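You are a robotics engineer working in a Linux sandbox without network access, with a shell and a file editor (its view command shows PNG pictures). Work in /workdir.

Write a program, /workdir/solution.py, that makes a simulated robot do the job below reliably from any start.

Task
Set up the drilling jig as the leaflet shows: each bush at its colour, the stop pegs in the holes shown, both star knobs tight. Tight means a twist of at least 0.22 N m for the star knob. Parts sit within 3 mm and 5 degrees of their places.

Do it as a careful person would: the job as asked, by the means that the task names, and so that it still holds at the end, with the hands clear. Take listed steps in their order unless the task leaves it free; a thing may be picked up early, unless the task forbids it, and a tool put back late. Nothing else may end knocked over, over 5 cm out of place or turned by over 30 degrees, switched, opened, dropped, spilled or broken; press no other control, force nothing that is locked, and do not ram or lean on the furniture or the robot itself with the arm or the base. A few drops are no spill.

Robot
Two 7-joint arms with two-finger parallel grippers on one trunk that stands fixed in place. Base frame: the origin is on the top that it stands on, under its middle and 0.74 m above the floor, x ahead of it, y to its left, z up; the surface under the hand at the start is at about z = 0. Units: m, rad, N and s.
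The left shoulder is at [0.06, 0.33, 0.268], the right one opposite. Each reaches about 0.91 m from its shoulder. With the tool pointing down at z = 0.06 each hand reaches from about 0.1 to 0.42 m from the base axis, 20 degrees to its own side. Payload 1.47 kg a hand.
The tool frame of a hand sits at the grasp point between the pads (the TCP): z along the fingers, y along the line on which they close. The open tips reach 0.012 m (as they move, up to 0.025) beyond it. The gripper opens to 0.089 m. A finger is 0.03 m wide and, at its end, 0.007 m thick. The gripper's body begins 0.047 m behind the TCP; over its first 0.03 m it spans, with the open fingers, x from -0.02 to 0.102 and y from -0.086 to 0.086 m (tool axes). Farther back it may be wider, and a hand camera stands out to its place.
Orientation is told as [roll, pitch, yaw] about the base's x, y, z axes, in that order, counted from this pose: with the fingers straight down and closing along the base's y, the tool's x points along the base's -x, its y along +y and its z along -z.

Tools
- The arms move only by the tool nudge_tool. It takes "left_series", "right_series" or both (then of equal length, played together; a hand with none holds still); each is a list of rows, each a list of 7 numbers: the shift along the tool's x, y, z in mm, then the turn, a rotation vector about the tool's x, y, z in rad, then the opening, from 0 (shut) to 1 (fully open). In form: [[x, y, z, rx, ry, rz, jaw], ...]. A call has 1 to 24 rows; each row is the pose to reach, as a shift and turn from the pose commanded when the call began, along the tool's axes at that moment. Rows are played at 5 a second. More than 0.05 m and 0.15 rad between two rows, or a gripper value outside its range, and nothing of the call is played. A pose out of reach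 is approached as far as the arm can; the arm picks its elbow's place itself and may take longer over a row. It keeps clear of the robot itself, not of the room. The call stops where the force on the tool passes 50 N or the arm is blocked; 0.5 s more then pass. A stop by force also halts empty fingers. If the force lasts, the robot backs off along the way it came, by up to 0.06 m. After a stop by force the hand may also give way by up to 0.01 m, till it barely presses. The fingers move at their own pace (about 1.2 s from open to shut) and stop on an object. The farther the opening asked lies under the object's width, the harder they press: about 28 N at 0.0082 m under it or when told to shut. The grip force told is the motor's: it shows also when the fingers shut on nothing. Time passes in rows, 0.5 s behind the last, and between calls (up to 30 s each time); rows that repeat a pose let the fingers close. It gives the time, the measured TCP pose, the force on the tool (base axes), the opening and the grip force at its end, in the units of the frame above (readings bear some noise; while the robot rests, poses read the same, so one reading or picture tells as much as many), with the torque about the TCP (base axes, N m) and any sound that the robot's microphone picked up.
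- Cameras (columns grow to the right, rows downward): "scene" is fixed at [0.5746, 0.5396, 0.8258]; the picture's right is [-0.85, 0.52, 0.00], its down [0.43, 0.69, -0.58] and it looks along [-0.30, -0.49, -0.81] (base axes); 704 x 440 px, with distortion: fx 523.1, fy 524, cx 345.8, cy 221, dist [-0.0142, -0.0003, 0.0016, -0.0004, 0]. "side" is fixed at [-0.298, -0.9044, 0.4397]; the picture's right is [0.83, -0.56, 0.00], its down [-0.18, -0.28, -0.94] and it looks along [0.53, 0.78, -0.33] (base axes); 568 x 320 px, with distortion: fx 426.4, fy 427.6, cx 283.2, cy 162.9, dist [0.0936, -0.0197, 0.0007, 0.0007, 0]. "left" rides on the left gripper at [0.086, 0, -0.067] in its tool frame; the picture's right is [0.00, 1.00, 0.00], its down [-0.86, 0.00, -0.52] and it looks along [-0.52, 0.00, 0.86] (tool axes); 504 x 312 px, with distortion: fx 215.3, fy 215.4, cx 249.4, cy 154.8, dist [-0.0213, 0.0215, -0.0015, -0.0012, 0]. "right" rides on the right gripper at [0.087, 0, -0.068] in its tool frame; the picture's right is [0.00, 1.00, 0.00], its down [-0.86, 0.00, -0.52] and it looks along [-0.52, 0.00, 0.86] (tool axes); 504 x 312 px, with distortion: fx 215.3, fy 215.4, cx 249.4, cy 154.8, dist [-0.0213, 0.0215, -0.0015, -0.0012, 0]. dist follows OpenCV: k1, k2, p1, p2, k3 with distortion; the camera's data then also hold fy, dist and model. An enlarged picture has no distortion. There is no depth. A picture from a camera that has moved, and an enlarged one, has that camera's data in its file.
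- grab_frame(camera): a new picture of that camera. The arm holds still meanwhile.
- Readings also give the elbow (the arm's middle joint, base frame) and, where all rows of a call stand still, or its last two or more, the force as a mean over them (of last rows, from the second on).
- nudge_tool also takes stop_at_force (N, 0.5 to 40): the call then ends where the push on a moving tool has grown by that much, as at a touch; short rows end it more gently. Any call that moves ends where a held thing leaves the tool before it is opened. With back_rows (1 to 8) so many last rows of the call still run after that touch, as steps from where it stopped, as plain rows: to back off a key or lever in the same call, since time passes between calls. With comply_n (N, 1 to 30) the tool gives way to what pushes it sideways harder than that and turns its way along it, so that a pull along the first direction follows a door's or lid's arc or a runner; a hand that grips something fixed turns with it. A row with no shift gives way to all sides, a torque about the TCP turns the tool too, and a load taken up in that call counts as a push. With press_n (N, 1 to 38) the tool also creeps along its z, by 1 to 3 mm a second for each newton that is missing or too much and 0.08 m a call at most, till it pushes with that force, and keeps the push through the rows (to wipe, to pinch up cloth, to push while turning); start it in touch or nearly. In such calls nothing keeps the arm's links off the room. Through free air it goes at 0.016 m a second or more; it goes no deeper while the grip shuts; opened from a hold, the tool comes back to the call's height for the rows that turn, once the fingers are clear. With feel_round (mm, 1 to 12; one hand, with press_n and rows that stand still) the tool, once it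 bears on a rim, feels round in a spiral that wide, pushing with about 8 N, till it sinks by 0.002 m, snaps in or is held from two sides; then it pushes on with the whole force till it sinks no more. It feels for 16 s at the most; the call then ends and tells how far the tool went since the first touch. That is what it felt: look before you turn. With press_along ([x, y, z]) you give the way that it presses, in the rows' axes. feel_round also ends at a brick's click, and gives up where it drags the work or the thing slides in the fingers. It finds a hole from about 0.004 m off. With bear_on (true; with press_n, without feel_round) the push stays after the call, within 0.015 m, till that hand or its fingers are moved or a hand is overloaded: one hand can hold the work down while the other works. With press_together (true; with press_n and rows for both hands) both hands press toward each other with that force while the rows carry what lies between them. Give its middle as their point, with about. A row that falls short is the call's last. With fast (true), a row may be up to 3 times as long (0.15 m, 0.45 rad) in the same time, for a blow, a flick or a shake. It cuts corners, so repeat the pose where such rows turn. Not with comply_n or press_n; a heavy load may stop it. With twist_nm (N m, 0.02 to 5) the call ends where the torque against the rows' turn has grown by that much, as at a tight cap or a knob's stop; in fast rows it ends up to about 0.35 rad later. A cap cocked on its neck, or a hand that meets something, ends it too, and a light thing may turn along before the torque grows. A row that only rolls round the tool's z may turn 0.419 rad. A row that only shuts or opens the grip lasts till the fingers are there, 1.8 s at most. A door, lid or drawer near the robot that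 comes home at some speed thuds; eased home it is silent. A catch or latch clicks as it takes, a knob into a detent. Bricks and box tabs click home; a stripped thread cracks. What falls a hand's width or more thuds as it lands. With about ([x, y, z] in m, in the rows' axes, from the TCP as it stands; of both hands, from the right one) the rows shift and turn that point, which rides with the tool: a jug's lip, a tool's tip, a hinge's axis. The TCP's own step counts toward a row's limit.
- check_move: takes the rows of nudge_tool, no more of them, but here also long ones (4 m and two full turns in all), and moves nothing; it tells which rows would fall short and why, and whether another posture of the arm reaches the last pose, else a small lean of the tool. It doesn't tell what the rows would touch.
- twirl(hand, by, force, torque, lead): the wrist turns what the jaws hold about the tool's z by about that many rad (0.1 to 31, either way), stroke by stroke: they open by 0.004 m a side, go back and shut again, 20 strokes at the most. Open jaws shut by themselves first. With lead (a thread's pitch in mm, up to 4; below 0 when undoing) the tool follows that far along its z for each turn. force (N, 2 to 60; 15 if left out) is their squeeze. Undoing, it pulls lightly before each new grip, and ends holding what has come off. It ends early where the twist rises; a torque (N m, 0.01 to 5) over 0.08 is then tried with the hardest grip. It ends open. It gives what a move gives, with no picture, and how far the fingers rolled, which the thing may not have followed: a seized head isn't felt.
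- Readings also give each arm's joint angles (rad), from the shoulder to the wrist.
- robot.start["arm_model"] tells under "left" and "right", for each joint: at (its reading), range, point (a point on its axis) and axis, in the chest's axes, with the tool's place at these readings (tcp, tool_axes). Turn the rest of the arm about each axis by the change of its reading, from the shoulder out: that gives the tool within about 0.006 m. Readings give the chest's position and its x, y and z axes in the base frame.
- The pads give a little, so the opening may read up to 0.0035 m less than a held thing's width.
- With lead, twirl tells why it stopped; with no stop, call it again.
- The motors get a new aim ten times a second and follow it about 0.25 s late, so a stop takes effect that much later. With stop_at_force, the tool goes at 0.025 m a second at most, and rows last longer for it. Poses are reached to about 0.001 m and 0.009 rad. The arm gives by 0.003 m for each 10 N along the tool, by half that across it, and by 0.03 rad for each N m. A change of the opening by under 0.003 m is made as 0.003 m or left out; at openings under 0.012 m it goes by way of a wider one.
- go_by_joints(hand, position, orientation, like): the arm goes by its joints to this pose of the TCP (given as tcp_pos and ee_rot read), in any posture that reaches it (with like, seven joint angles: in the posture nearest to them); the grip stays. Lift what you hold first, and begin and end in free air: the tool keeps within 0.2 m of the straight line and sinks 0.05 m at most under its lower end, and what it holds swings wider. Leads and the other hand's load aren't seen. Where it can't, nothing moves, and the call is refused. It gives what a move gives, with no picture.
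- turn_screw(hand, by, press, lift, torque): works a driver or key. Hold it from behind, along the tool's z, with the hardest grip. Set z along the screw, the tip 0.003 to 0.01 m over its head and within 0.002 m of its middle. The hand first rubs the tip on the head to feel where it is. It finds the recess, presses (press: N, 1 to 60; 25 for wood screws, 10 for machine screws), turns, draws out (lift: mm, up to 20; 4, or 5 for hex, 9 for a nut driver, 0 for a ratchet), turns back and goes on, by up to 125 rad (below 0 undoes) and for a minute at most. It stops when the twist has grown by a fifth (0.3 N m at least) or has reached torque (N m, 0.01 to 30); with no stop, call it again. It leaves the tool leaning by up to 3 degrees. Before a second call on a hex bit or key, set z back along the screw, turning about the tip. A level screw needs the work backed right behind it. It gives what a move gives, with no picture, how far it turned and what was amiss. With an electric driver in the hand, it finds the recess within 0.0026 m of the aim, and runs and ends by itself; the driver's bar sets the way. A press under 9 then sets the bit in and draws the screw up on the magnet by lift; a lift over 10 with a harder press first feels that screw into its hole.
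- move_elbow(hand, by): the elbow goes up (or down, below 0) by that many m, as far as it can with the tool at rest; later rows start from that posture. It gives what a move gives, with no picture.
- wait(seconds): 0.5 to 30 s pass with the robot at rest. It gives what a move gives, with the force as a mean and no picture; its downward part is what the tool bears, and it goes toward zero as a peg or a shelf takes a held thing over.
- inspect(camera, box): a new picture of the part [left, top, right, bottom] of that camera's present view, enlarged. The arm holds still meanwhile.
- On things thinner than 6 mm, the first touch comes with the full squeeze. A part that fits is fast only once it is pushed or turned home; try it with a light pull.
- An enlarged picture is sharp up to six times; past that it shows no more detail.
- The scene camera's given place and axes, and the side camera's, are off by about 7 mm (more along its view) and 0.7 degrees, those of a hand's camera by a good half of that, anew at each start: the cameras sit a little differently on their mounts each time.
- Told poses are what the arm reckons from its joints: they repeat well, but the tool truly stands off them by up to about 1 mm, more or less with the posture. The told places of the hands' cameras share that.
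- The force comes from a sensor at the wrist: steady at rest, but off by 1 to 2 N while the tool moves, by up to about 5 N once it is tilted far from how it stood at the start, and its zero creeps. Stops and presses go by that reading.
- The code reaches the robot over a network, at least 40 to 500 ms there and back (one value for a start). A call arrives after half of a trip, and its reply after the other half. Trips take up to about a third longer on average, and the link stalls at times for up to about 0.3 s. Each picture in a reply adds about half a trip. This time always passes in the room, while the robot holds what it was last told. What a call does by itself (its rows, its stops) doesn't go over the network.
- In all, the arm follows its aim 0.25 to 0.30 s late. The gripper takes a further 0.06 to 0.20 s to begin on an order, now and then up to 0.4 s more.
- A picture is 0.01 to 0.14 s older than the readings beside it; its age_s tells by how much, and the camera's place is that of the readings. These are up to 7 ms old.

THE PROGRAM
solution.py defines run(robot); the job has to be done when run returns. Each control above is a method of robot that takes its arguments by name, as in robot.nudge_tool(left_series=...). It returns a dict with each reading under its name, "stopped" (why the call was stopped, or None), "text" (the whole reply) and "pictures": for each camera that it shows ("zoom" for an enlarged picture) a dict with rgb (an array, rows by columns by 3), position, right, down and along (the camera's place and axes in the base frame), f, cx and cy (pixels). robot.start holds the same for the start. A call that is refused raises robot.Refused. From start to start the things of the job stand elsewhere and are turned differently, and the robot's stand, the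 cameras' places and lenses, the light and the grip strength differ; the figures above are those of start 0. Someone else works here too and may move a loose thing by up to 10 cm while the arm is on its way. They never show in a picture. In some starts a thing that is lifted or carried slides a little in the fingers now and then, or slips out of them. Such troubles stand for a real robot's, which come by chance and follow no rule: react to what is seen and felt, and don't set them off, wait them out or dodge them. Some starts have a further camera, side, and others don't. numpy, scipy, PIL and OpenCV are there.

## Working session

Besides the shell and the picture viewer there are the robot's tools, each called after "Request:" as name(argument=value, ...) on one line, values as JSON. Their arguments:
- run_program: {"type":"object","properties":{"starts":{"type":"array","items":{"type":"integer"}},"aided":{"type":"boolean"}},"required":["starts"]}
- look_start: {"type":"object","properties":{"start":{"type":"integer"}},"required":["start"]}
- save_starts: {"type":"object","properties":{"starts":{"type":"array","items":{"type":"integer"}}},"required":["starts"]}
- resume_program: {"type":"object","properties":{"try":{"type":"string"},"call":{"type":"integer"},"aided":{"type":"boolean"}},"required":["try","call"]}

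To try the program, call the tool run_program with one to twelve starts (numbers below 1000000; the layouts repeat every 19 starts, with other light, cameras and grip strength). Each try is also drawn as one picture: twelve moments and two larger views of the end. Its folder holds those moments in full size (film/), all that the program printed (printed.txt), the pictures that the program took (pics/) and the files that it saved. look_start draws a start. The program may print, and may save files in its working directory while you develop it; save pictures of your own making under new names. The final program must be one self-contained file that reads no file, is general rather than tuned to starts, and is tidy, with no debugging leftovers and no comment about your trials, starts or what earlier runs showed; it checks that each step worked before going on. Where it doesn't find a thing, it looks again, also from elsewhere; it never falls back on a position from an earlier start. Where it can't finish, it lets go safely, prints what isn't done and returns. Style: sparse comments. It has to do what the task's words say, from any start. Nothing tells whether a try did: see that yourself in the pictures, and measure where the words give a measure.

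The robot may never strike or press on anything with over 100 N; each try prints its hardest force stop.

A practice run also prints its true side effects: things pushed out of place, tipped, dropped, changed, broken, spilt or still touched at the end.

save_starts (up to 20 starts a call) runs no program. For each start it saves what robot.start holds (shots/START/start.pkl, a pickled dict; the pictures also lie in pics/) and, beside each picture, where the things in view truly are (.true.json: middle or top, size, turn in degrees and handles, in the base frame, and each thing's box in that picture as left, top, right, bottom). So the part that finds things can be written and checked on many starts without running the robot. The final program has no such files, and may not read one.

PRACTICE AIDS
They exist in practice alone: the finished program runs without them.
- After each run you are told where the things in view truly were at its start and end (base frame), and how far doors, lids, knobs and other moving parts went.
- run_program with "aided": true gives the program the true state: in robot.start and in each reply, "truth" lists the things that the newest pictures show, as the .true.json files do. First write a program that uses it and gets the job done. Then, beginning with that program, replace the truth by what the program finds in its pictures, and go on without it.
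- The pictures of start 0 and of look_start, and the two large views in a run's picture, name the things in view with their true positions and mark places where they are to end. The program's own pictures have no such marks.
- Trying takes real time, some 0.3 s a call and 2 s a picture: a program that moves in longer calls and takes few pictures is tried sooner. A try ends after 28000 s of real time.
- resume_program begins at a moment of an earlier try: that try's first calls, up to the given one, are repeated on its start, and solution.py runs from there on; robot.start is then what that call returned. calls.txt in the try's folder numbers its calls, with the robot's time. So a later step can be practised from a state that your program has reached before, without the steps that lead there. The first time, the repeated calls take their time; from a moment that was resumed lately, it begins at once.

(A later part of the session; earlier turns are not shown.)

```bash
cd /workdir && wc -l src/*.py && ls runs | tail -30
```

```text
shots now in shots.seq (seq.shots(run)); 4 starts run in parallel in 30 min; tm.py = time per step
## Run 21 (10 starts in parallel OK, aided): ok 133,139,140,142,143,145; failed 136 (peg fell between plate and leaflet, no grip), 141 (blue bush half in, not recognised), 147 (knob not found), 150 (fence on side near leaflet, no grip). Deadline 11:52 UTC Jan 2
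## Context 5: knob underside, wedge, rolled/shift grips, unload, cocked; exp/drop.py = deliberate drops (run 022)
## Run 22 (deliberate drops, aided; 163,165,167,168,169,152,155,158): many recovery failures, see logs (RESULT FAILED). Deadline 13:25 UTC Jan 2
    13 src/00_head.py
   113 src/10_geom.py
   123 src/12_solids.py
   161 src/14_parts.py
    55 src/20_chain.py
   178 src/22_arm.py
   164 src/24_room.py
    98 src/30_fit.py
   155 src/32_find.py
   293 src/40_eyes.py
   197 src/50_grips.py
   159 src/52_hands.py
   211 src/54_fitter.py
   145 src/60_job.py
  2065 total
015_start113
015_start96
016_start97
016_start99
017_start99
018_start97
018_start99
019_start99
020_start115
020_start119
020_start123
020_start132
021_start133
021_start136
021_start139
021_start140
021_start141
021_start142
021_start143
021_start145
021_start147
021_start150
022_start152
022_start155
022_start158
022_start163
022_start165
022_start167
022_start168
022_start169
```

```bash
cd /workdir && cat src/00_head.py src/10_geom.py src/12_solids.py src/14_parts.py
```

```text
"""Sets up the drilling jig as its leaflet shows. Lengths are in metres, poses are 4x4 matrices."""
import functools
import itertools

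import cv2
import numpy as np
from scipy import ndimage
from scipy.optimize import least_squares
from scipy.spatial.transform import Rotation

MM = 1e-3
X, Y, Z = np.eye(3)
DOWN = np.diag([-1.0, 1.0, -1.0])
# ---------------------------------------------------------------- geometry

def unit(v):
    v = np.asarray(v, float)
    return v / (np.linalg.norm(v, axis=-1, keepdims=True) + 1e-12)


def wrap(angle, period=2 * np.pi):
    return (angle + period / 2) % period - period / 2


def turn(vector):
    return cv2.Rodrigues(np.asarray(vector, float))[0]


def turn_of(R):
    return Rotation.from_matrix(R).as_rotvec()


def pose(p=(0, 0, 0), R=None):
    T = np.eye(4)
    T[:3, 3] = p
    if R is not None:
        T[:3, :3] = R
    return T


def flat_pose(x, y, z, yaw=0.0):
    return pose((x, y, z), turn(Z * yaw))


def inv(T):
    return pose(-T[:3, :3].T @ T[:3, 3], T[:3, :3].T)


def apply(T, points):
    return np.asarray(points, float) @ T[:3, :3].T + T[:3, 3]


def shifted(T, by):
    return pose(T[:3, 3] + by, T[:3, :3])


def backed(T, by):
    """A tool pose drawn back along its own axis."""
    return shifted(T, -by * T[:3, 2])


def yaw_of(T):
    return np.arctan2(T[1, 0], T[0, 0])


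def tilt_of(T):
    return np.arccos(np.clip(T[2, 2], -1, 1))


def between(A, B):
    """Distance and angle between two poses."""
    return np.linalg.norm(B[:3, 3] - A[:3, 3]), np.linalg.norm(turn_of(A[:3, :3].T @ B[:3, :3]))


def blend(A, B, s):
    return pose(A[:3, 3] + s * (B[:3, 3] - A[:3, 3]), A[:3, :3] @ turn(s * turn_of(A[:3, :3].T @ B[:3, :3])))


def tool_down(yaw, pitch=0.0):
    return turn(Z * yaw) @ turn(Y * pitch) @ DOWN


class View:
    """A picture with its camera. The camera's pose is the told one times the mount's correction."""

    def __init__(self, data, mount=None, hue=None):
        self.rgb = np.asarray(data['rgb'])
        self.height, self.width = self.rgb.shape[:2]
        u, _, vt = np.linalg.svd(np.column_stack([data['right'], data['down'], data['along']]))
        self.told = pose(data['position'], u @ vt)
        self.mount = np.eye(4) if mount is None else mount
        self.f = np.array([data['f'], data.get('fy', data['f'])])
        self.centre = np.array([data['cx'], data['cy']], float)
        self.dist = np.asarray(data.get('dist', np.zeros(5)), float)
        self.hue, self.screens, self.maps = hue, [], {}

    @property
    def T(self):
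        return self.told @ self.mount

    def _distort(self, n):
        k1, k2, p1, p2, k3 = self.dist
        x, y = n[..., 0], n[..., 1]
        r2 = np.minimum(x * x + y * y, 2.5)
        g = 1 + r2 * (k1 + r2 * (k2 + r2 * k3))
        return np.stack([x * g + 2 * p1 * x * y + p2 * (r2 + 2 * x * x),
                         y * g + p1 * (r2 + 2 * y * y) + 2 * p2 * x * y], -1)

    def project(self, points):
        c = apply(inv(self.T), points)
        n = c[..., :2] / np.maximum(c[..., 2:], 1e-4)
        return (self._distort(n) if self.dist.any() else n) * self.f + self.centre

    def rays(self, pixels):
        seen = (np.asarray(pixels, float) - self.centre) / self.f
        n = seen
        for _ in range(6 if self.dist.any() else 0):
            n = n + seen - self._distort(n)
        return unit(np.concatenate([n, np.ones(n.shape[:-1] + (1,))], -1) @ self.T[:3, :3].T)

    def on_level(self, pixels, z):
        d, eye = self.rays(pixels), self.T[:3, 3]
        return eye + d * ((z - eye[2]) / np.minimum(d[..., 2:], -1e-3))

    def inside(self, pixels, margin=0):
        return ((pixels >= margin) & (pixels <= np.array([self.width, self.height]) - 1 - margin)).all(-1)
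class Solid:
    """A box, or a cylinder along its z (round)."""

    def __init__(self, T, half, round=False):
        self.T, self.half, self.round = T, np.asarray(half, float), round

    def moved(self, T):
        return Solid(T @ self.T, self.half, self.round)

    def distance(self, points):
        p = (points - self.T[:3, 3]) @ self.T[:3, :3]
        if self.round:
            d = np.stack([np.hypot(p[..., 0], p[..., 1]), np.abs(p[..., 2])], -1) - self.half[1:]
        else:
            d = np.abs(p) - self.half
        return np.linalg.norm(np.maximum(d, 0), axis=-1) + np.minimum(d.max(-1), 0)

    def hides(self, eye, points, grow=0.0):
        back = inv(self.T)
        o = apply(back, eye)
        d = apply(back, points) - o
        d[np.abs(d) < 1e-9] = 1e-9
        half = self.half + grow
        a, b = (-half - o) / d, (half - o) / d
        enter, leave = np.minimum(a, b).max(-1), np.maximum(a, b).min(-1)
        if self.round:
            dd = (d[..., :2] ** 2).sum(-1)
            mid = -(d[..., :2] @ o[:2]) / dd
            room = mid ** 2 - (o[:2] @ o[:2] - half[0] ** 2) / dd
            span = np.where(room > 0, np.sqrt(np.abs(room)), -1)
            enter, leave = np.maximum(enter, mid - span), np.minimum(leave, mid + span)
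        return (enter < leave) & (enter < 1) & (leave > 0)

    def surface(self, step):
        along = [np.linspace(-h, h, max(2, int(2 * h / step) + 2)) for h in self.half]
        if self.round:
            angles = np.linspace(0, 2 * np.pi, max(10, int(6.3 * self.half[0] / step)), endpoint=False)
            rim = self.half[0] * np.column_stack([np.cos(angles), np.sin(angles)])
            p = np.array([[*xy, z] for z in along[2] for xy in rim] + [[0, 0, z] for z in along[2][[0, -1]]])
        else:
            p = np.stack(np.meshgrid(*along), -1).reshape(-1, 3)
            p = p[(np.abs(p) > self.half - 1e-9).any(1)]
        return apply(self.T, p)

    def faces(self):
        """Points well inside the faces, and their normals."""
        if self.round:
            out = [np.array([np.cos(a), np.sin(a), 0]) for a in np.arange(12) * np.pi / 6]
            rows = [(0.8 * o + s * Z, s * Z) for o in out for s in (-1, 1)] + [(o, o) for o in out]
        else:
            steps = [np.linspace(-0.8, 0.8, int(np.clip(h / 0.012 + 2, 2, 6))) for h in self.half]
            rows = [(p, s * np.eye(3)[k]) for k in range(3) for s in (-1, 1)
                    for p in itertools.product(*steps[:k], [s], *steps[k + 1:])]
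        points, normals = map(np.array, zip(*rows))
        return apply(self.T, points * self.half), normals @ self.T[:3, :3].T


def box(x, y, z):
    """A box from its three ranges in mm."""
    r = np.array([x, y, z], float) * MM
    return Solid(pose(r.mean(1)), np.abs(r[:, 1] - r[:, 0]) / 2)


def rod(radius, z, at=(0, 0)):
    """An upright cylinder, in mm."""
    return Solid(pose(np.array([*at, (z[0] + z[1]) / 2]) * MM), np.array([radius, radius, (z[1] - z[0]) / 2]) * MM, True)


def outline(corners, step, dark=0, closed=True):
    """Edge samples (point, tangent, dark) along a polygon in mm; dark is 1 where its inside is the darker side."""
    c = np.array(corners, float) * MM
    rows = []
    for a, b in zip(c, np.roll(c, -1, 0) if closed else c[1:]):
        n = max(1, round(np.linalg.norm(b - a) / (step * MM)))
        rows += [[*(a + (b - a) * (i + 0.5) / n), *unit(b - a), dark] for i in range(n)]
    return np.array(rows)


def ring(radius, z, at=(0, 0), dark=0, n=36):
    a = (np.arange(n) + 0.5) * 2 * np.pi / n
    c, s = np.cos(a), np.sin(a)
    return np.column_stack([(at[0] + radius * c) * MM, (at[1] + radius * s) * MM, np.full(n, z * MM),
                            -s, c, np.zeros(n), np.full(n, dark)])


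def frame(half_x, half_y, z, step, dark=0):
    return outline([(-half_x, -half_y, z), (half_x, -half_y, z), (half_x, half_y, z), (-half_x, half_y, z)], step, dark)


def posts(half_x, half_y, z, step):
    return np.vstack([outline([(i * half_x, j * half_y, z[0]), (i * half_x, j * half_y, z[1])], step, closed=False)
                      for i in (-1, 1) for j in (-1, 1)])


class Shape:
    """A part's solids and edges in its own frame. Barrels are rods whose outlines show; the coat bears the paint."""

    def __init__(self, paint, solids, edges, barrels=(), coat=None, from_below=None):
        self.paint, self.solids, self.barrels = paint, solids, barrels
        self.edges, self.from_below = np.vstack(edges), np.vstack(from_below or edges)
        self.faces, self.middle = (coat or solids[0]).faces(), solids[0].T[:3, 3]
        self.hull = np.vstack([s.surface(0.005 if s.round else 1) for s in solids] + [e[:, :3] for e in from_below or ()])
        self.radius = np.linalg.norm(self.hull - self.middle, axis=1).max()

    def faces_seen(self, T, eye):
        """Painted points in sight, and weights that favour the well lit ones."""
        points, normals = apply(T, self.faces[0]), self.faces[1] @ T[:3, :3].T
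        weights = (unit(eye - points) * normals).sum(1) * (0.15 + np.maximum(normals[:, 2], 0))
        return points[weights > 0.01], weights[weights > 0.01]

    def seen_from(self, eye):
        rows = [self.edges if eye[2] > 0 else self.from_below]
        for b in self.barrels:
            to_eye, r = (eye - b.T[:3, 3])[:2], b.half[0]
            if np.linalg.norm(to_eye) > 3 * r:
                swing = np.arccos(r / np.linalg.norm(to_eye))
                for a in np.arctan2(to_eye[1], to_eye[0]) + np.array([-swing, swing]):
                    rows.append([[*(b.T[:3, 3] + [r * np.cos(a), r * np.sin(a), z]), 0, 0, 1, 0]
                                 for z in np.linspace(-0.8, 0.8, 7) * b.half[2]])
        rows = np.vstack(rows)
        for s in self.solids:
            rows = rows[~s.hides(eye, rows[:, :3], -0.15 * MM)]
        return rows
# ---------------------------------------------------------------- the parts, in mm; z is up as assembled

PLATE_TOP, BAR_TOP, STUD_TOP = 18.0, 62.0, 73.0
STUDS = [(10, 100), (10, -100)]
PEG_HOLES = [(-42, y) for y in (80, 40, 0, -40, -80)]
BUSH_HOLES = [(0, y) for y in (54, 18, -18, -54)]
HOLDER_HOLES = [(-24, y) for y in range(-100, 101, 40)]
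BORES = {'red': 2.9, 'yellow': 3.9, 'green': 4.95, 'blue': 5.95}

NAMES = {'fence': 'fence', 'riser': 'riser block', 'bar': 'guide bar', 'washer': 'washer', 'knob': 'star knob',
         'peg': 'stop peg', **{colour: colour + ' bush' for colour in BORES}}
SHANKS = {'fence': 13.0, 'peg': 14.0, **dict.fromkeys(BORES, 13.5)}
STAND_HEIGHTS = {'bar': 20.0, 'washer': 22.0}
BAR_REST = [box((-11, 11), (-88, 88), (-20, -1))] + [box((-30, 30), (y - 7, y + 7), (-20, 0)) for y in (-82, 82)]
WASHER_STAND = [box((-45, 45), (-20, 20), (0, 14))] + [rod(6, (14, 21), (x, 0)) for x in (-24, 24)]

# The leaflet's frame lies at the middle of its lower edge; in SHEET, x runs up the sheet and y to its left.
SHEET = pose((-0.002, 0, 0.005), turn(Y * np.radians(30 - 90)))
PLAN, PLAN_SCALE = SHEET @ pose((0.0482, -0.1007, 0)), 0.4875
LEAFLET_SOLIDS = [box((0, 300), (-212, 212), (-55, 1)).moved(SHEET), box((62, 200), (-212, 212), (0, 110)),
                  box((122, 200), (-212, 212), (0, 215))]


def star(radius, lobe, z):
    a = np.arange(72) * np.pi / 36
    r = radius + lobe * np.cos(6 * a)
    return outline(np.column_stack([r * np.cos(a), r * np.sin(a), np.full(72, z)]), 99)


def bush_shape(colour):
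    head, shank, bore = rod(11, (13.9, 26.1)), rod(7.9, (1.1, 13.9)), BORES[colour]
    return Shape(colour, [rod(10.5, (13.9, 26.5)), head, shank, rod(6.8, (0, 1.1))],
                 [ring(10.5, 26.5), ring(bore, 26.5, dark=1), ring(10.95, 13.9), ring(7.95, 1.1, n=24), ring(bore, 0, dark=1, n=24)],
                 [head, shank])


def peg_shape():
    head, shank = rod(10.9, (14.7, 31.2)), rod(7.9, (2, 14.7))
    return Shape('brass', [head, shank, rod(6, (0, 32))], [ring(10.85, 31.2, n=48), ring(10.9, 14.7), ring(7.9, 2, n=24)],
                 [head, shank])


def fence_shape():
    pins = [rod(3.8, (0, 13), (0, y)) for y in (-50, 50)]
    ends = [outline([(-9, y, 13), (9, y, 13), (9, y, 37), (-9, y, 37)], 1.5) for y in (-75, 75)]
    sides = [outline([(x, -75, z), (x, 75, z)], 4, closed=False) for x in (-9, 9) for z in (13, 37)]
    return Shape('beech', [box((-9, 9), (-75, 75), (13, 37))] + pins, ends + sides, pins)


def knob_shape():
    hub, flange = rod(9.4, (4, 12)), rod(9, (0, 4))
    return Shape('black', [rod(16, (12, 25)), hub, flange],
                 [ring(8.1, 25, dark=-1), ring(4.3, 25, dark=1), star(16.75, 1.85, 25), star(18.15, 2, 13)[::2], ring(9, 0, n=24)],
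                 [hub], from_below=[ring(9.05, 0, dark=-1), ring(4.25, 0, dark=1), ring(9.4, 12, dark=1, n=24),
                                    star(17.15, 1.85, 12), star(18, 2, 23.7)])


def leaflet_shape():
    edges = outline([(0, -210, 0), (297, -210, 0), (297, 210, 0), (0, 210, 0)], 10)
    edges[:, :3], edges[:, 3:6] = apply(SHEET, edges[:, :3]), edges[:, 3:6] @ SHEET[:3, :3].T
    return Shape('grey', [box((0, 297), (-210, 210), (-1, 0)).moved(SHEET)], [edges])


SHAPES = {
    'plate': Shape('birch', [box((-70, 70), (-140, 140), (0, PLATE_TOP))] + [rod(4, (PLATE_TOP, STUD_TOP), s) for s in STUDS],
                   [frame(70.1, 140.1, PLATE_TOP, 6, -1)] + [ring(8.1, PLATE_TOP, h, 1, 24) for h in PEG_HOLES]
                   + [ring(4.0, PLATE_TOP, (32, y), 1, 16) for y in (-50, 50)]),
    'leaflet': leaflet_shape(),
    'plan': Shape('beech', [box((-34, 34), (-68, 68), (-1, 0))], [frame(70 * PLAN_SCALE, 140 * PLAN_SCALE, 0, 3, 1)]),
    'holder': Shape('pine', [box((-44, 44), (-122, 122), (0, 22))],
                    [frame(44, 122, 22, 6, -1)] + [ring(8.5, 22, h, 1, 12) for h in HOLDER_HOLES]),
    'fence': fence_shape(),
    'riser': Shape('beech', [box((-18, 18), (-18, 18), (0, 30))],
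                   [frame(18, 18, 30, 2), ring(4.5, 30, dark=1), frame(18, 18, 0, 4), posts(18, 18, (0, 30), 4),
                    ring(4.5, 0, dark=1)]),
    'bar': Shape('grey', [box((-19, 19), (-120, 120), (0, 14))],
                 [frame(19, 120, 14, 4)] + [ring(8.2, 14, h) for h in BUSH_HOLES]
                 + [ring(4.5, 14, (0, y), n=20) for y in (-100, 100)], coat=box((-11.9, 11.9), (-140, 140), (0, 14))),
    'washer': Shape('grey', [rod(12, (0, 2.5))], [ring(12, 2.5, n=48), ring(12, 0), ring(4.3, 2.5, n=24)]),
    'knob': knob_shape(),
    'peg': peg_shape(),
    **{colour: bush_shape(colour) for colour in BORES},
}


def resting(kind, tip, yaws, lift=0.0):
    """Poses of a part tipped about its y by so many degrees, with its middle over the origin."""
    shape = SHAPES[kind]
    R = turn(Y * np.radians(tip)) @ turn(Z * (np.pi / 6 if kind == 'knob' and 0 < tip < 180 else 0))
    middle = R @ shape.middle
    T = pose((-middle[0], -middle[1], lift * MM - (shape.hull @ R.T)[:, 2].min()), R)
    return [flat_pose(0, 0, 0, np.radians(yaw)) @ T for yaw in yaws]


ROUND = ('peg', 'washer', *BORES)
STANCES = {
    'plate': [(0, range(-12, 13, 3))], 'leaflet': [(0, range(-21, 22, 3))], 'holder': [(0, range(0, 360, 4))],
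    'fence': [(0, range(0, 180, 4)), (90, range(0, 360, 4)), (180, range(0, 180, 4))],
    'riser': [(0, range(0, 90, 9)), (90, range(0, 180, 9))],
    'bar': [(0, range(0, 180, 3), lift) for lift in (STAND_HEIGHTS['bar'], 0)],
    'washer': [(0, [0], lift) for lift in (STAND_HEIGHTS['washer'], 0)],
    'knob': [(0, range(0, 60, 10)), (180, range(0, 60, 10)), (56, range(0, 360, 12)), (90, range(0, 360, 12))],
    'peg': [(0, [0]), (180, [0]), (90, range(0, 360, 12))],
    **{colour: [(0, [0]), (180, [0]), (78, range(0, 360, 12)), (90, range(0, 360, 12))] for colour in BORES},
}
RESTS = {kind: [resting(kind, *stance) for stance in stances] for kind, stances in STANCES.items()}


class Thing:
    def __init__(self, kind, T, score=1.0):
        self.kind, self.T, self.score = kind, T, score
        self.shape, self.name = SHAPES[kind], NAMES.get(kind, kind)
        self.fitted = self.tight = self.doubtful = False

    def solids(self, T=None):
        own = [rod(20, (12, 25)), rod(9.4, (0, 12))] if self.kind == 'knob' else self.shape.solids
        return [s.moved(self.T if T is None else T) for s in own]

    @property
    def middle(self):
        return apply(self.T, self.shape.middle)


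# ---------------------------------------------------------------- the robot's hand

FULL_GAP = 0.0888


def tip_reach(gap):
    """How far the fingertips reach beyond the TCP; the fingers swing on a link."""
    return np.sqrt(0.055 ** 2 - (gap / 2 - 0.009) ** 2) - 0.0299


def finger_solids(gap):
    h, tip = gap / 2 / MM, tip_reach(gap) / MM
    parts = [((-16, 16), (h, h + 7), (tip - 42, tip)), ((-9, 9), (h + 6, h + 13), (tip - 45, tip - 10)),
             ((-16, 16), (h, h + 21), (tip - 70, tip - 42)), ((-9, 9), (h + 20, h + 34), (tip - 80, tip - 53)),
             ((-9, 9), (h + 33, min(h + 52, 87)), (tip - 95, tip - 63))]
    return [box(x, side * np.array(y), z) for x, y, z in parts for side in (-1, 1)]


HAND_BODY = [box((-24, 33), (-55, 55), (-87, -47)), box((-38, 39), (-55, 55), (-165, -87)),
             box((-58, -30), (-28, 28), (-126, -86)), box((75, 114), (-15, 15), (-104, -66)),
             box((38, 80), (-7, 7), (-132, -96))]
HAND_POINTS = np.vstack([s.surface(0.011) for s in HAND_BODY])
OPEN_TIPS = np.array([(x, y, 0.01) for x in (-0.016, 0.016) for y in (-0.052, -0.044, 0.044, 0.052)])


@functools.lru_cache(maxsize=None)
def finger_points(gap_mm):
    return np.vstack([s.surface(0.004 if i < 4 else 0.008) for i, s in enumerate(finger_solids(gap_mm * MM))])


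def clearance(points, solids, cap=0.05):
    """The least distance from points to solids, told up to cap."""
    low, high = points.min(0), points.max(0)
    middle, radius = (low + high) / 2, np.linalg.norm(high - low) / 2
    for s in solids:
        if s.distance(middle) - radius < cap:
            cap = min(cap, s.distance(points).min())
    return cap
```

```bash
cd /workdir && cat src/20_chain.py src/22_arm.py src/24_room.py
```

```text
# ---------------------------------------------------------------- kinematics

class Chain:
    """One arm's joints, from the robot's own description."""

    def __init__(self, model, chest):
        self.at, self.limits = np.array(model['at']), np.array(model['range'])
        self.points, self.axes = apply(chest, model['point']), unit(model['axis']) @ chest[:3, :3].T
        u, _, vt = np.linalg.svd(np.array(model['tool_axes']).T)
        self.tool = chest @ pose(model['tcp'], u @ vt)
        self.base = self.points[0] * [1, 1, 0]
        self.spin = np.sign(self.axes[6] @ self.tool[:3, 2])

    def forward(self, q):
        R, t = np.eye(3), np.zeros(3)
        points, axes = np.empty((7, 3)), np.empty((7, 3))
        for i in range(7):
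            points[i], axes[i] = R @ self.points[i] + t, R @ self.axes[i]
            R = R @ turn(self.axes[i] * (q[i] - self.at[i]))
            t = points[i] - R @ self.points[i]
        return pose(t, R) @ self.tool, points, axes

    def solve(self, T, q, wish=None, steps=40):
        """Joint angles for a pose, reached from q, or None. wish: a joint and the angle that it should have."""
        q = np.array(q, float)
        for i in range(steps):
            now, points, axes = self.forward(q)
            miss = np.r_[T[:3, 3] - now[:3, 3], 0.25 * cv2.Rodrigues(T[:3, :3] @ now[:3, :3].T)[0].ravel()]
            J = np.vstack([np.cross(axes, now[:3, 3] - points).T, 0.25 * axes.T])
            back = J.T @ np.linalg.inv(J @ J.T + 2e-5 * np.eye(6))
            step = back @ miss
            if wish is not None and i < steps - 8:
                j, angle = wish
                free = (np.eye(7) - back @ J)[j]
                step += free * (angle - q[j] - step[j]) / (free[j] + 0.02)
            if np.linalg.norm(miss) < 3e-4 and np.abs(step).max() < 0.01:
                return q
            q += step * min(1, 0.4 / np.abs(step).max())
        return None

    def margin(self, q):
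        return np.minimum(q - self.limits[:, 0], self.limits[:, 1] - q)

    def posture(self, T):
        """An elbow-up posture for a pose, or None."""
        wrist = T[:3, 3] - 0.247 * T[:3, 2] - self.base
        heading = np.arctan2(wrist[1], wrist[0]) * self.axes[0, 2]
        far = np.clip(np.hypot(*wrist[:2]) / 0.7, 0, 1)
        q = np.array([heading, 1.8 * far - 0.7, 0, 3.3 - 2.3 * far, 0, 0.6, 0])
        q[6] = self.spin * np.arctan2(*(self.forward(q)[0][:3, :3].T @ T[:3, 0])[1::-1])
        q = self.solve(T, q, (2, 0.0))
        if q is None:
            return None
        q[[0, 2, 4, 6]] = wrap(q[[0, 2, 4, 6]])
        return q if self.margin(q).min() > 0.0 else None
# ---------------------------------------------------------------- moving and looking

class Trouble(Exception):
    """A step that did not work."""


class Refusal(Trouble):
    """A call that the robot would not make; nothing has moved."""


class Missing(Trouble):
    """A part that is nowhere to be seen."""


def subdivide(start, poses, step=0.045, swing=0.135):
    out = []
    for end in poses:
        distance, angle = between(start, end)
        n = max(1, int(np.ceil(max(distance / step, angle / swing))))
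        out += [blend(start, end, (i + 1) / n) for i in range(n)]
        start = end
    return out


class Arm:
    def __init__(self, robot, state, side):
        self.robot, self.state, self.side = robot, state, side
        chest = pose(state['chest position'], np.array(state['chest axes']).T)
        self.chain = Chain(state['arm_model'][side], chest)
        self.base = self.chain.base
        self.lens = state['pictures'][side]
        self.camera = inv(self.T) @ View(self.lens).told
        self.mount, self.offset, self.hue = np.eye(4), np.zeros(3), None
        self.opening = FULL_GAP
        self.held = self.grip = self.grasp = self.width = self.bias = self.origin = self.plate = None
        self.aim = self.T

    @property
    def T(self):
        angles = self.state[self.side + '_ee_rot']
        return pose(self.state[self.side + '_tcp_pos'], Rotation.from_euler('xyz', angles).as_matrix() @ DOWN)

    @property
    def q(self):
        return np.array(self.state[self.side + '_joint angles'])

    @property
    def gap(self):
        return self.state[self.side + '_finger_gap']

    @property
    def force(self):
        return np.array(self.state[self.side + '_contact_force'])

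    @property
    def torque(self):
        return np.array(self.state[self.side + '_ft_torque'])

    @property
    def is_empty(self):
        return self.gap < self.width - 5 * MM

    def call(self, name, **arguments):
        try:
            reply = getattr(self.robot, name)(**arguments)
        except self.robot.Refused as refusal:
            raise Refusal(f'{name} was refused: {refusal}')
        self.state.update({k: v for k, v in reply.items() if k != 'pictures'})
        return reply

    def rows(self, poses):
        back, jaw = inv(self.aim), float(np.clip(self.opening / FULL_GAP, 0, 1))
        steps = [back @ T for T in poses]
        return {self.side + '_series': [[*map(float, D[:3, 3] / MM), *map(float, turn_of(D[:3, :3])), jaw] for D in steps]}

    def aimed_at(self, T, reply):
        """Keeps track of the commanded pose, which rows start from."""
        distance, angle = between(T, self.T)
        loaded = np.linalg.norm(self.force) > 3
        if "row's line" in reply['text'] and between(self.aim, T)[0] > 1e-5:
            way = T[:3, 3] - self.aim[:3, 3]
            T = blend(self.aim, T, (self.T - self.aim)[:3, 3] @ way / (way @ way))
            distance, angle = between(T, self.T)
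        lost = not loaded and (distance > 2.5 * MM or angle > 0.02)
        self.aim = self.T if lost or 'now the measured one' in reply['text'] else T

    def nudge(self, poses, **options):
        reply = self.call('nudge_tool', **self.rows(poses), **options)
        self.aimed_at(poses[-1], reply)
        return reply

    def follow(self, poses, step=0.045, swing=0.135, **options):
        """Goes through the poses on straight lines. Returns why it was stopped, or None."""
        rest = subdivide(self.aim, poses, step, swing)
        while rest:
            n = max(1, min(next((i for i, T in enumerate(rest) if between(self.aim, T)[1] > 2.9), 24), 24))
            stopped = self.nudge(rest[:n], **options)['stopped']
            rest = rest[n:]
            if stopped or (rest and between(self.aim, rest[0])[0] > step + 0.02):
                return stopped or 'fell short'
            rest = subdivide(self.aim, rest[:1], step + 0.004, swing + 0.01) + rest[1:]
        return None

    def set_gap(self, gap):
        self.opening = min(gap, FULL_GAP)
        self.nudge([self.aim] * 2)

    def reaches(self, poses):
        """Asks the robot whether it can follow these poses from where it stands."""
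        try:
            return 'fall short' not in self.call('check_move', **self.rows(poses))['text']
        except Refusal:
            return False

    def go_by_joints(self, T, q):
        angles = Rotation.from_matrix(T[:3, :3] @ DOWN).as_euler('xyz')
        reply = self.call('go_by_joints', hand=self.side, position=T[:3, 3].tolist(), orientation=angles.tolist(),
                          like=[float(a) for a in q])
        self.aimed_at(T, reply)
        return reply['stopped']

    def polar(self, T):
        """A pose as seen from the arm's base: heading, radius, height, lean (2) and twist (0: camera outward)."""
        x, y, z = T[:3, 3] - self.base
        heading = np.arctan2(y, x)
        R = turn(-Z * heading) @ T[:3, :3]
        lean = unit(np.cross(-Z, R[:, 2])) * np.arccos(np.clip(-R[2, 2], -1, 1))
        return np.array([heading, np.hypot(x, y), z, *lean[:2], yaw_of(turn(-lean) @ R)])

    def from_polar(self, heading, radius, height, lean_x=0.0, lean_y=0.0, twist=0.0):
        R = turn(Z * heading)
        return pose(self.base + R @ [radius, 0, height], R @ turn([lean_x, lean_y, 0]) @ tool_down(np.pi + twist))

    def view_from(self, T):
        """The view that the camera would have at this tool pose."""
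        view = View(self.lens, self.mount)
        view.told = T @ self.camera
        return view

    def look(self, points=None, most=6.0):
        """A picture, enlarged round the given points."""
        whole = self.view_from(self.T)
        size = np.array([whole.width, whole.height])
        if points is not None:
            pixels = np.clip(whole.project(points), 0, size)
            half = size / 2 * np.clip((np.ptp(pixels, axis=0) / size).max(), 1 / most, 1)
            middle = np.clip((pixels.min(0) + pixels.max(0)) / 2, half, size - half)
        if points is None or half[0] > 0.47 * size[0]:
            data = self.call('grab_frame', camera=self.side)['pictures'][self.side]
        else:
            corners = [int(round(v)) for v in (*(middle - half), *(middle + half))]
            data = self.call('inspect', camera=self.side, box=corners)['pictures']['zoom']
        view = View(data, self.mount, self.hue)
        view.told = shifted(view.told, -self.offset)
        view.tool, view.reading = view.told @ inv(self.camera), self.T[:3, 3]
        view.screens = [s.moved(view.tool) for s in finger_solids(self.gap)]
        return view

    def align(self, views):
        """Takes out the fixed step between the told places of camera and tool, found from views at several headings."""
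        A = np.vstack([np.hstack([np.eye(3), view.tool[:3, :3]]) for view in views] + [0.1 * np.eye(6)])
        steps = np.concatenate([view.tool[:3, 3] - view.reading for view in views] + [np.zeros(6)])
        fixed, riding = np.linalg.lstsq(A, steps, rcond=None)[0].reshape(2, 3)
        self.offset, self.camera = self.offset + fixed, shifted(self.camera, riding)
        log('aligned', self.side, fixed * 1e3, riding * 1e3)
        for view in views:
            view.told = shifted(view.told, -fixed)
            view.tool = view.told @ inv(self.camera)

    def links(self, q):
        """Points that lie within 0.05 of the skin of the upper arm, elbow, forearm and wrist."""
        T, p, axes = self.chain.forward(q)
        over = p[6] - 0.11 * T[:3, 2]
        along = unit(axes[4] * np.sign(axes[4] @ (p[4] - p[3])))
        line = [p[1], p[2], p[3], p[4] - 0.28 * along, p[4], over, p[6]]
        wide = [(p[3], axes[3] * 0.065), (p[4] - 0.28 * along, axes[3] * 0.055), (p[4], axes[5] * 0.04)]
        pairs = list(zip(line, line[1:])) + [(c - d, c + d) for c, d in wide]
        return np.vstack([np.linspace(a, b, 5) for a, b in pairs])
# ---------------------------------------------------------------- the room, and ways through it

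POLE = [rod(45, (0, 60)), box((-110, 60), (-32, 32), (45, 115)),
        Solid(pose((-0.105, 0, 0.45), turn(Y * -0.27)), (0.024, 0.024, 0.37), True)]
TABLE = box((-2000, 2000), (-2000, 2000), (-500, 0))
# The plate is screwed to the bench, so these are told in its frame: the walls, the corner with the tin, the top.
WALLS = [box((385, 2000), (-2000, 2000), (0, 2000)), box((-2000, 2000), (675, 2000), (0, 2000)), rod(48, (0, 65), (300, 540))]
BENCH = (-0.38, 0.35), (-0.625, 0.625)


class Room:
    """What is known to stand on the bench, and the two arms."""

    def __init__(self, robot):
        state = dict(robot.start)
        self.arms = [Arm(robot, state, side) for side in ('left', 'right')]
        self.things, self.plate, self.leaflet, self.stands = [], None, None, {}
        self.bases = [s.moved(pose(arm.base)) for arm in self.arms for s in (rod(66, (0, 30)), rod(56, (0, 330)))]

    def other(self, arm):
        return self.arms[arm is self.arms[0]]

    def tall(self):
        """The leaflet and the walls; until they are found, wherever they may be."""
        if self.plate is None:
            return POLE + [box((620, 2000), (-2000, 2000), (0, 2000)), box((-2000, 2000), (500, 2000), (0, 2000)),
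                           box((380, 800), (-700, 700), (0, 270))]
        return POLE + self.card() + [s.moved(self.plate.T) for s in WALLS]

    def card(self):
        if self.leaflet is None:
            return [box((110, 400), (-330, 330), (0, 270)).moved(self.plate.T)]
        return [s.moved(self.leaflet) for s in LEAFLET_SOLIDS]

    def fixtures(self):
        return [s for solids in self.stands.values() for s in solids]

    def solids(self, without=()):
        return [TABLE] + self.tall() + self.fixtures() + self.low(without) + self.bases

    def low(self, without=()):
        held = [arm.held for arm in self.arms]
        return [s for t in self.things if t not in without and t not in held for s in t.solids()]

    def all_of(self, kind):
        return [t for t in self.things if t.kind == kind]

    def hand_points(self, arm, gap=None, load=True):
        points = [HAND_POINTS, finger_points(round((arm.gap if gap is None else gap) / MM))]
        if load and arm.held:
            points += [s.surface(0.008) for s in arm.held.solids(arm.grasp)]
        return np.vstack(points)

    def hand_solids(self, arm):
        own = HAND_BODY + finger_solids(arm.gap) + (arm.held.solids(arm.grasp) if arm.held else [])
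        return [s.moved(arm.T) for s in own]

    def bars(self, arm):
        """What the arm's links have to keep away from."""
        return [TABLE] + self.tall() + [s for s in self.bases if s.distance(arm.base) > 0.1]

    def line_is_clear(self, start, end, points, solids):
        least = min(0.01, *(clearance(apply(T, points), solids) - 0.001 for T in (start, end)))
        return all(clearance(apply(T, points), solids) >= least for T in subdivide(start, [end], 0.015, 0.08))

    def swing_is_clear(self, arm, q0, q1, points, solids):
        """Whether the hand and arm stay in free air, and near the straight line, while the joints go from q0 to q1."""
        steps = np.linspace(q0, q1, int(np.abs(q1 - q0).max() / 0.08) + 3)
        poses = [arm.chain.forward(q)[0] for q in steps]
        path = np.array([T[:3, 3] for T in poses])
        off_line = np.linalg.norm(np.cross(path - path[0], unit(path[-1] - path[0])), axis=1).max()
        if off_line > 0.16 or path[:, 2].min() < min(path[0, 2], path[-1, 2]) - 0.035:
            return False
        tall = self.bars(arm)
        room = min(0.06, *(clearance(arm.links(q)[5:], tall, 0.07) - 0.003 for q in (q0, q1)))
        least = min(0.03, *(clearance(apply(T, points), solids) - 0.004 for T in (poses[0], poses[-1])))
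        return least > 0.006 and all(clearance(apply(T, points), solids) >= least for T in poses) \
            and all(clearance(arm.links(q)[5:], tall, 0.07) >= room for q in steps)

    def route(self, arm, goal):
        """Legs (pose, joint angles or None for a straight line) that lead to the goal; None if there is no way."""
        solids = self.solids() + self.hand_solids(self.other(arm))
        points = self.hand_points(arm, max(arm.gap, arm.opening) if arm.held is None else arm.gap)[::2]
        here, there = arm.polar(arm.T), arm.polar(goal)
        distance, angle = between(arm.T, goal)
        if distance < 0.13 and angle < 0.5 and abs(here[5] - there[5]) < 1 \
                and self.line_is_clear(arm.T, goal, points, solids) and arm.reaches([goal]):
            return [(goal, None)]
        for radius, height in itertools.product((None, 0.3), (0.0, 0.15, 0.22, 0.34, 0.42)):
            up, over = (shifted(T, Z * max(0.0, height - T[2, 3])) for T in (arm.T, goal))
            stops = [over]
            if radius:
                middle = (here + there) / 2
                stops.insert(0, arm.from_polar(middle[0], radius, max(height, middle[2]), twist=middle[5]))
            angles = [arm.chain.solve(up, arm.q)] + [self.posture(arm, T) for T in stops]
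            if any(q is None for q in angles) or (not height and min(here[2], there[2]) < 0.11):
                continue
            if (self.line_is_clear(arm.T, up, points, solids) and self.line_is_clear(over, goal, points, solids)
                    and all(self.swing_is_clear(arm, a, b, points, solids) for a, b in zip(angles, angles[1:]))
                    and (height <= here[2] or arm.reaches([up]))):
                return [(up, None)] * bool(height > here[2]) + list(zip(stops, angles[1:])) \
                    + [(goal, None)] * bool(height > there[2])
        return None

    def travel(self, arm, goal, alone=True):
        """Takes the hand to the goal through free air. False if there is no way."""
        if alone:
            self.park(self.other(arm))
        legs = self.route(arm, goal)
        for T, q in legs or []:
            try:
                stopped = arm.follow([T]) if q is None else arm.go_by_joints(T, q)
            except Refusal:
                return False
            if stopped:
                raise Trouble(f'the {arm.side} arm was stopped on its way: {stopped}')
        return bool(legs) and between(arm.T, goal)[0] < 0.01

    def by_nearness(self, point):
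        return sorted(self.arms, key=lambda arm: np.linalg.norm(point - arm.base))

    def park(self, arm):
        rest = arm.from_polar(0.0, 0.14, 0.56)
        if between(arm.T, rest)[0] < 0.01 or self.travel(arm, rest, alone=False):
            return
        arm.follow([shifted(arm.aim, Z * max(0.0, 0.38 - arm.T[2, 3]))], step=0.02, stop_at_force=8)
        if arm.T[2, 3] < 0.3 or arm.go_by_joints(rest, arm.chain.posture(rest)):
            raise Trouble(f'the {arm.side} arm cannot get out of the way')

    def keeps_off_bases(self, arm, T):
        """Whether the robot lets the hand come so near to its two bases."""
        tips = apply(T, OPEN_TIPS)
        own, other = (np.linalg.norm((tips - a.base)[:, :2], axis=1).min() for a in (arm, self.other(arm)))
        wrist = np.linalg.norm((T[:3, 3] - 0.3 * T[:3, 2] - arm.base)[:2])
        return other > 0.15 and (T[2, 3] > 0.4 or (own > 0.083 and wrist > 0.184 - 0.4 * max(T[2, 3] - 0.04, 0)))

    def posture(self, arm, T):
        """A posture for the pose with room to spare at its joints and round its links, or None."""
        q = arm.chain.posture(T) if self.keeps_off_bases(arm, T) else None
        if q is None or (arm.chain.margin(q) < [0.1, 0.03, 0.1, 0.01, 0.1, 0.1, 0.25]).any():
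            return None
        return q if clearance(arm.links(q)[5:], self.bars(arm), 0.07) > 0.06 else None

    def in_sight(self, eye, point, solids):
        return not any(s.hides(eye, np.array([point]))[0] for s in solids)

    def vantages(self, arm, point, distance, cost, pitches=(0.0, 0.2, 0.4, 0.54), screened=True):
        """Tool poses from which the camera sees the point, cheapest first; cost takes the way from point to camera."""
        heading = arm.polar(pose(point))[0]
        solids, points = self.solids(), self.hand_points(arm)[::3]
        screens = (self.tall() if screened else POLE) + self.bases
        options = []
        for twist, pitch in itertools.product(np.linspace(-2.4, 2.4, 13), pitches):
            R = tool_down(heading + np.pi + twist, pitch)
            back = -R @ arm.camera[:3, :3] @ unit([0, -0.12, 1])
            T = pose(point + distance * back - R @ arm.camera[:3, 3], R)
            options.append((cost(back, R) + 0.03 * abs(arm.polar(T)[5] - arm.polar(arm.T)[5]), len(options), T, back))
        for _, _, T, back in sorted(options):
            if (self.in_sight(point + distance * back, point + 0.01 * back, screens)
                    and clearance(apply(T, points), solids) > 0.025 and self.posture(arm, T) is not None):
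                yield T

    def go_to_see(self, arm, point, distance, cost=lambda back, R: 1 - back[2], **options):
        return any(self.travel(arm, T) for T in itertools.islice(self.vantages(arm, point, distance, cost, **options), 5))
```

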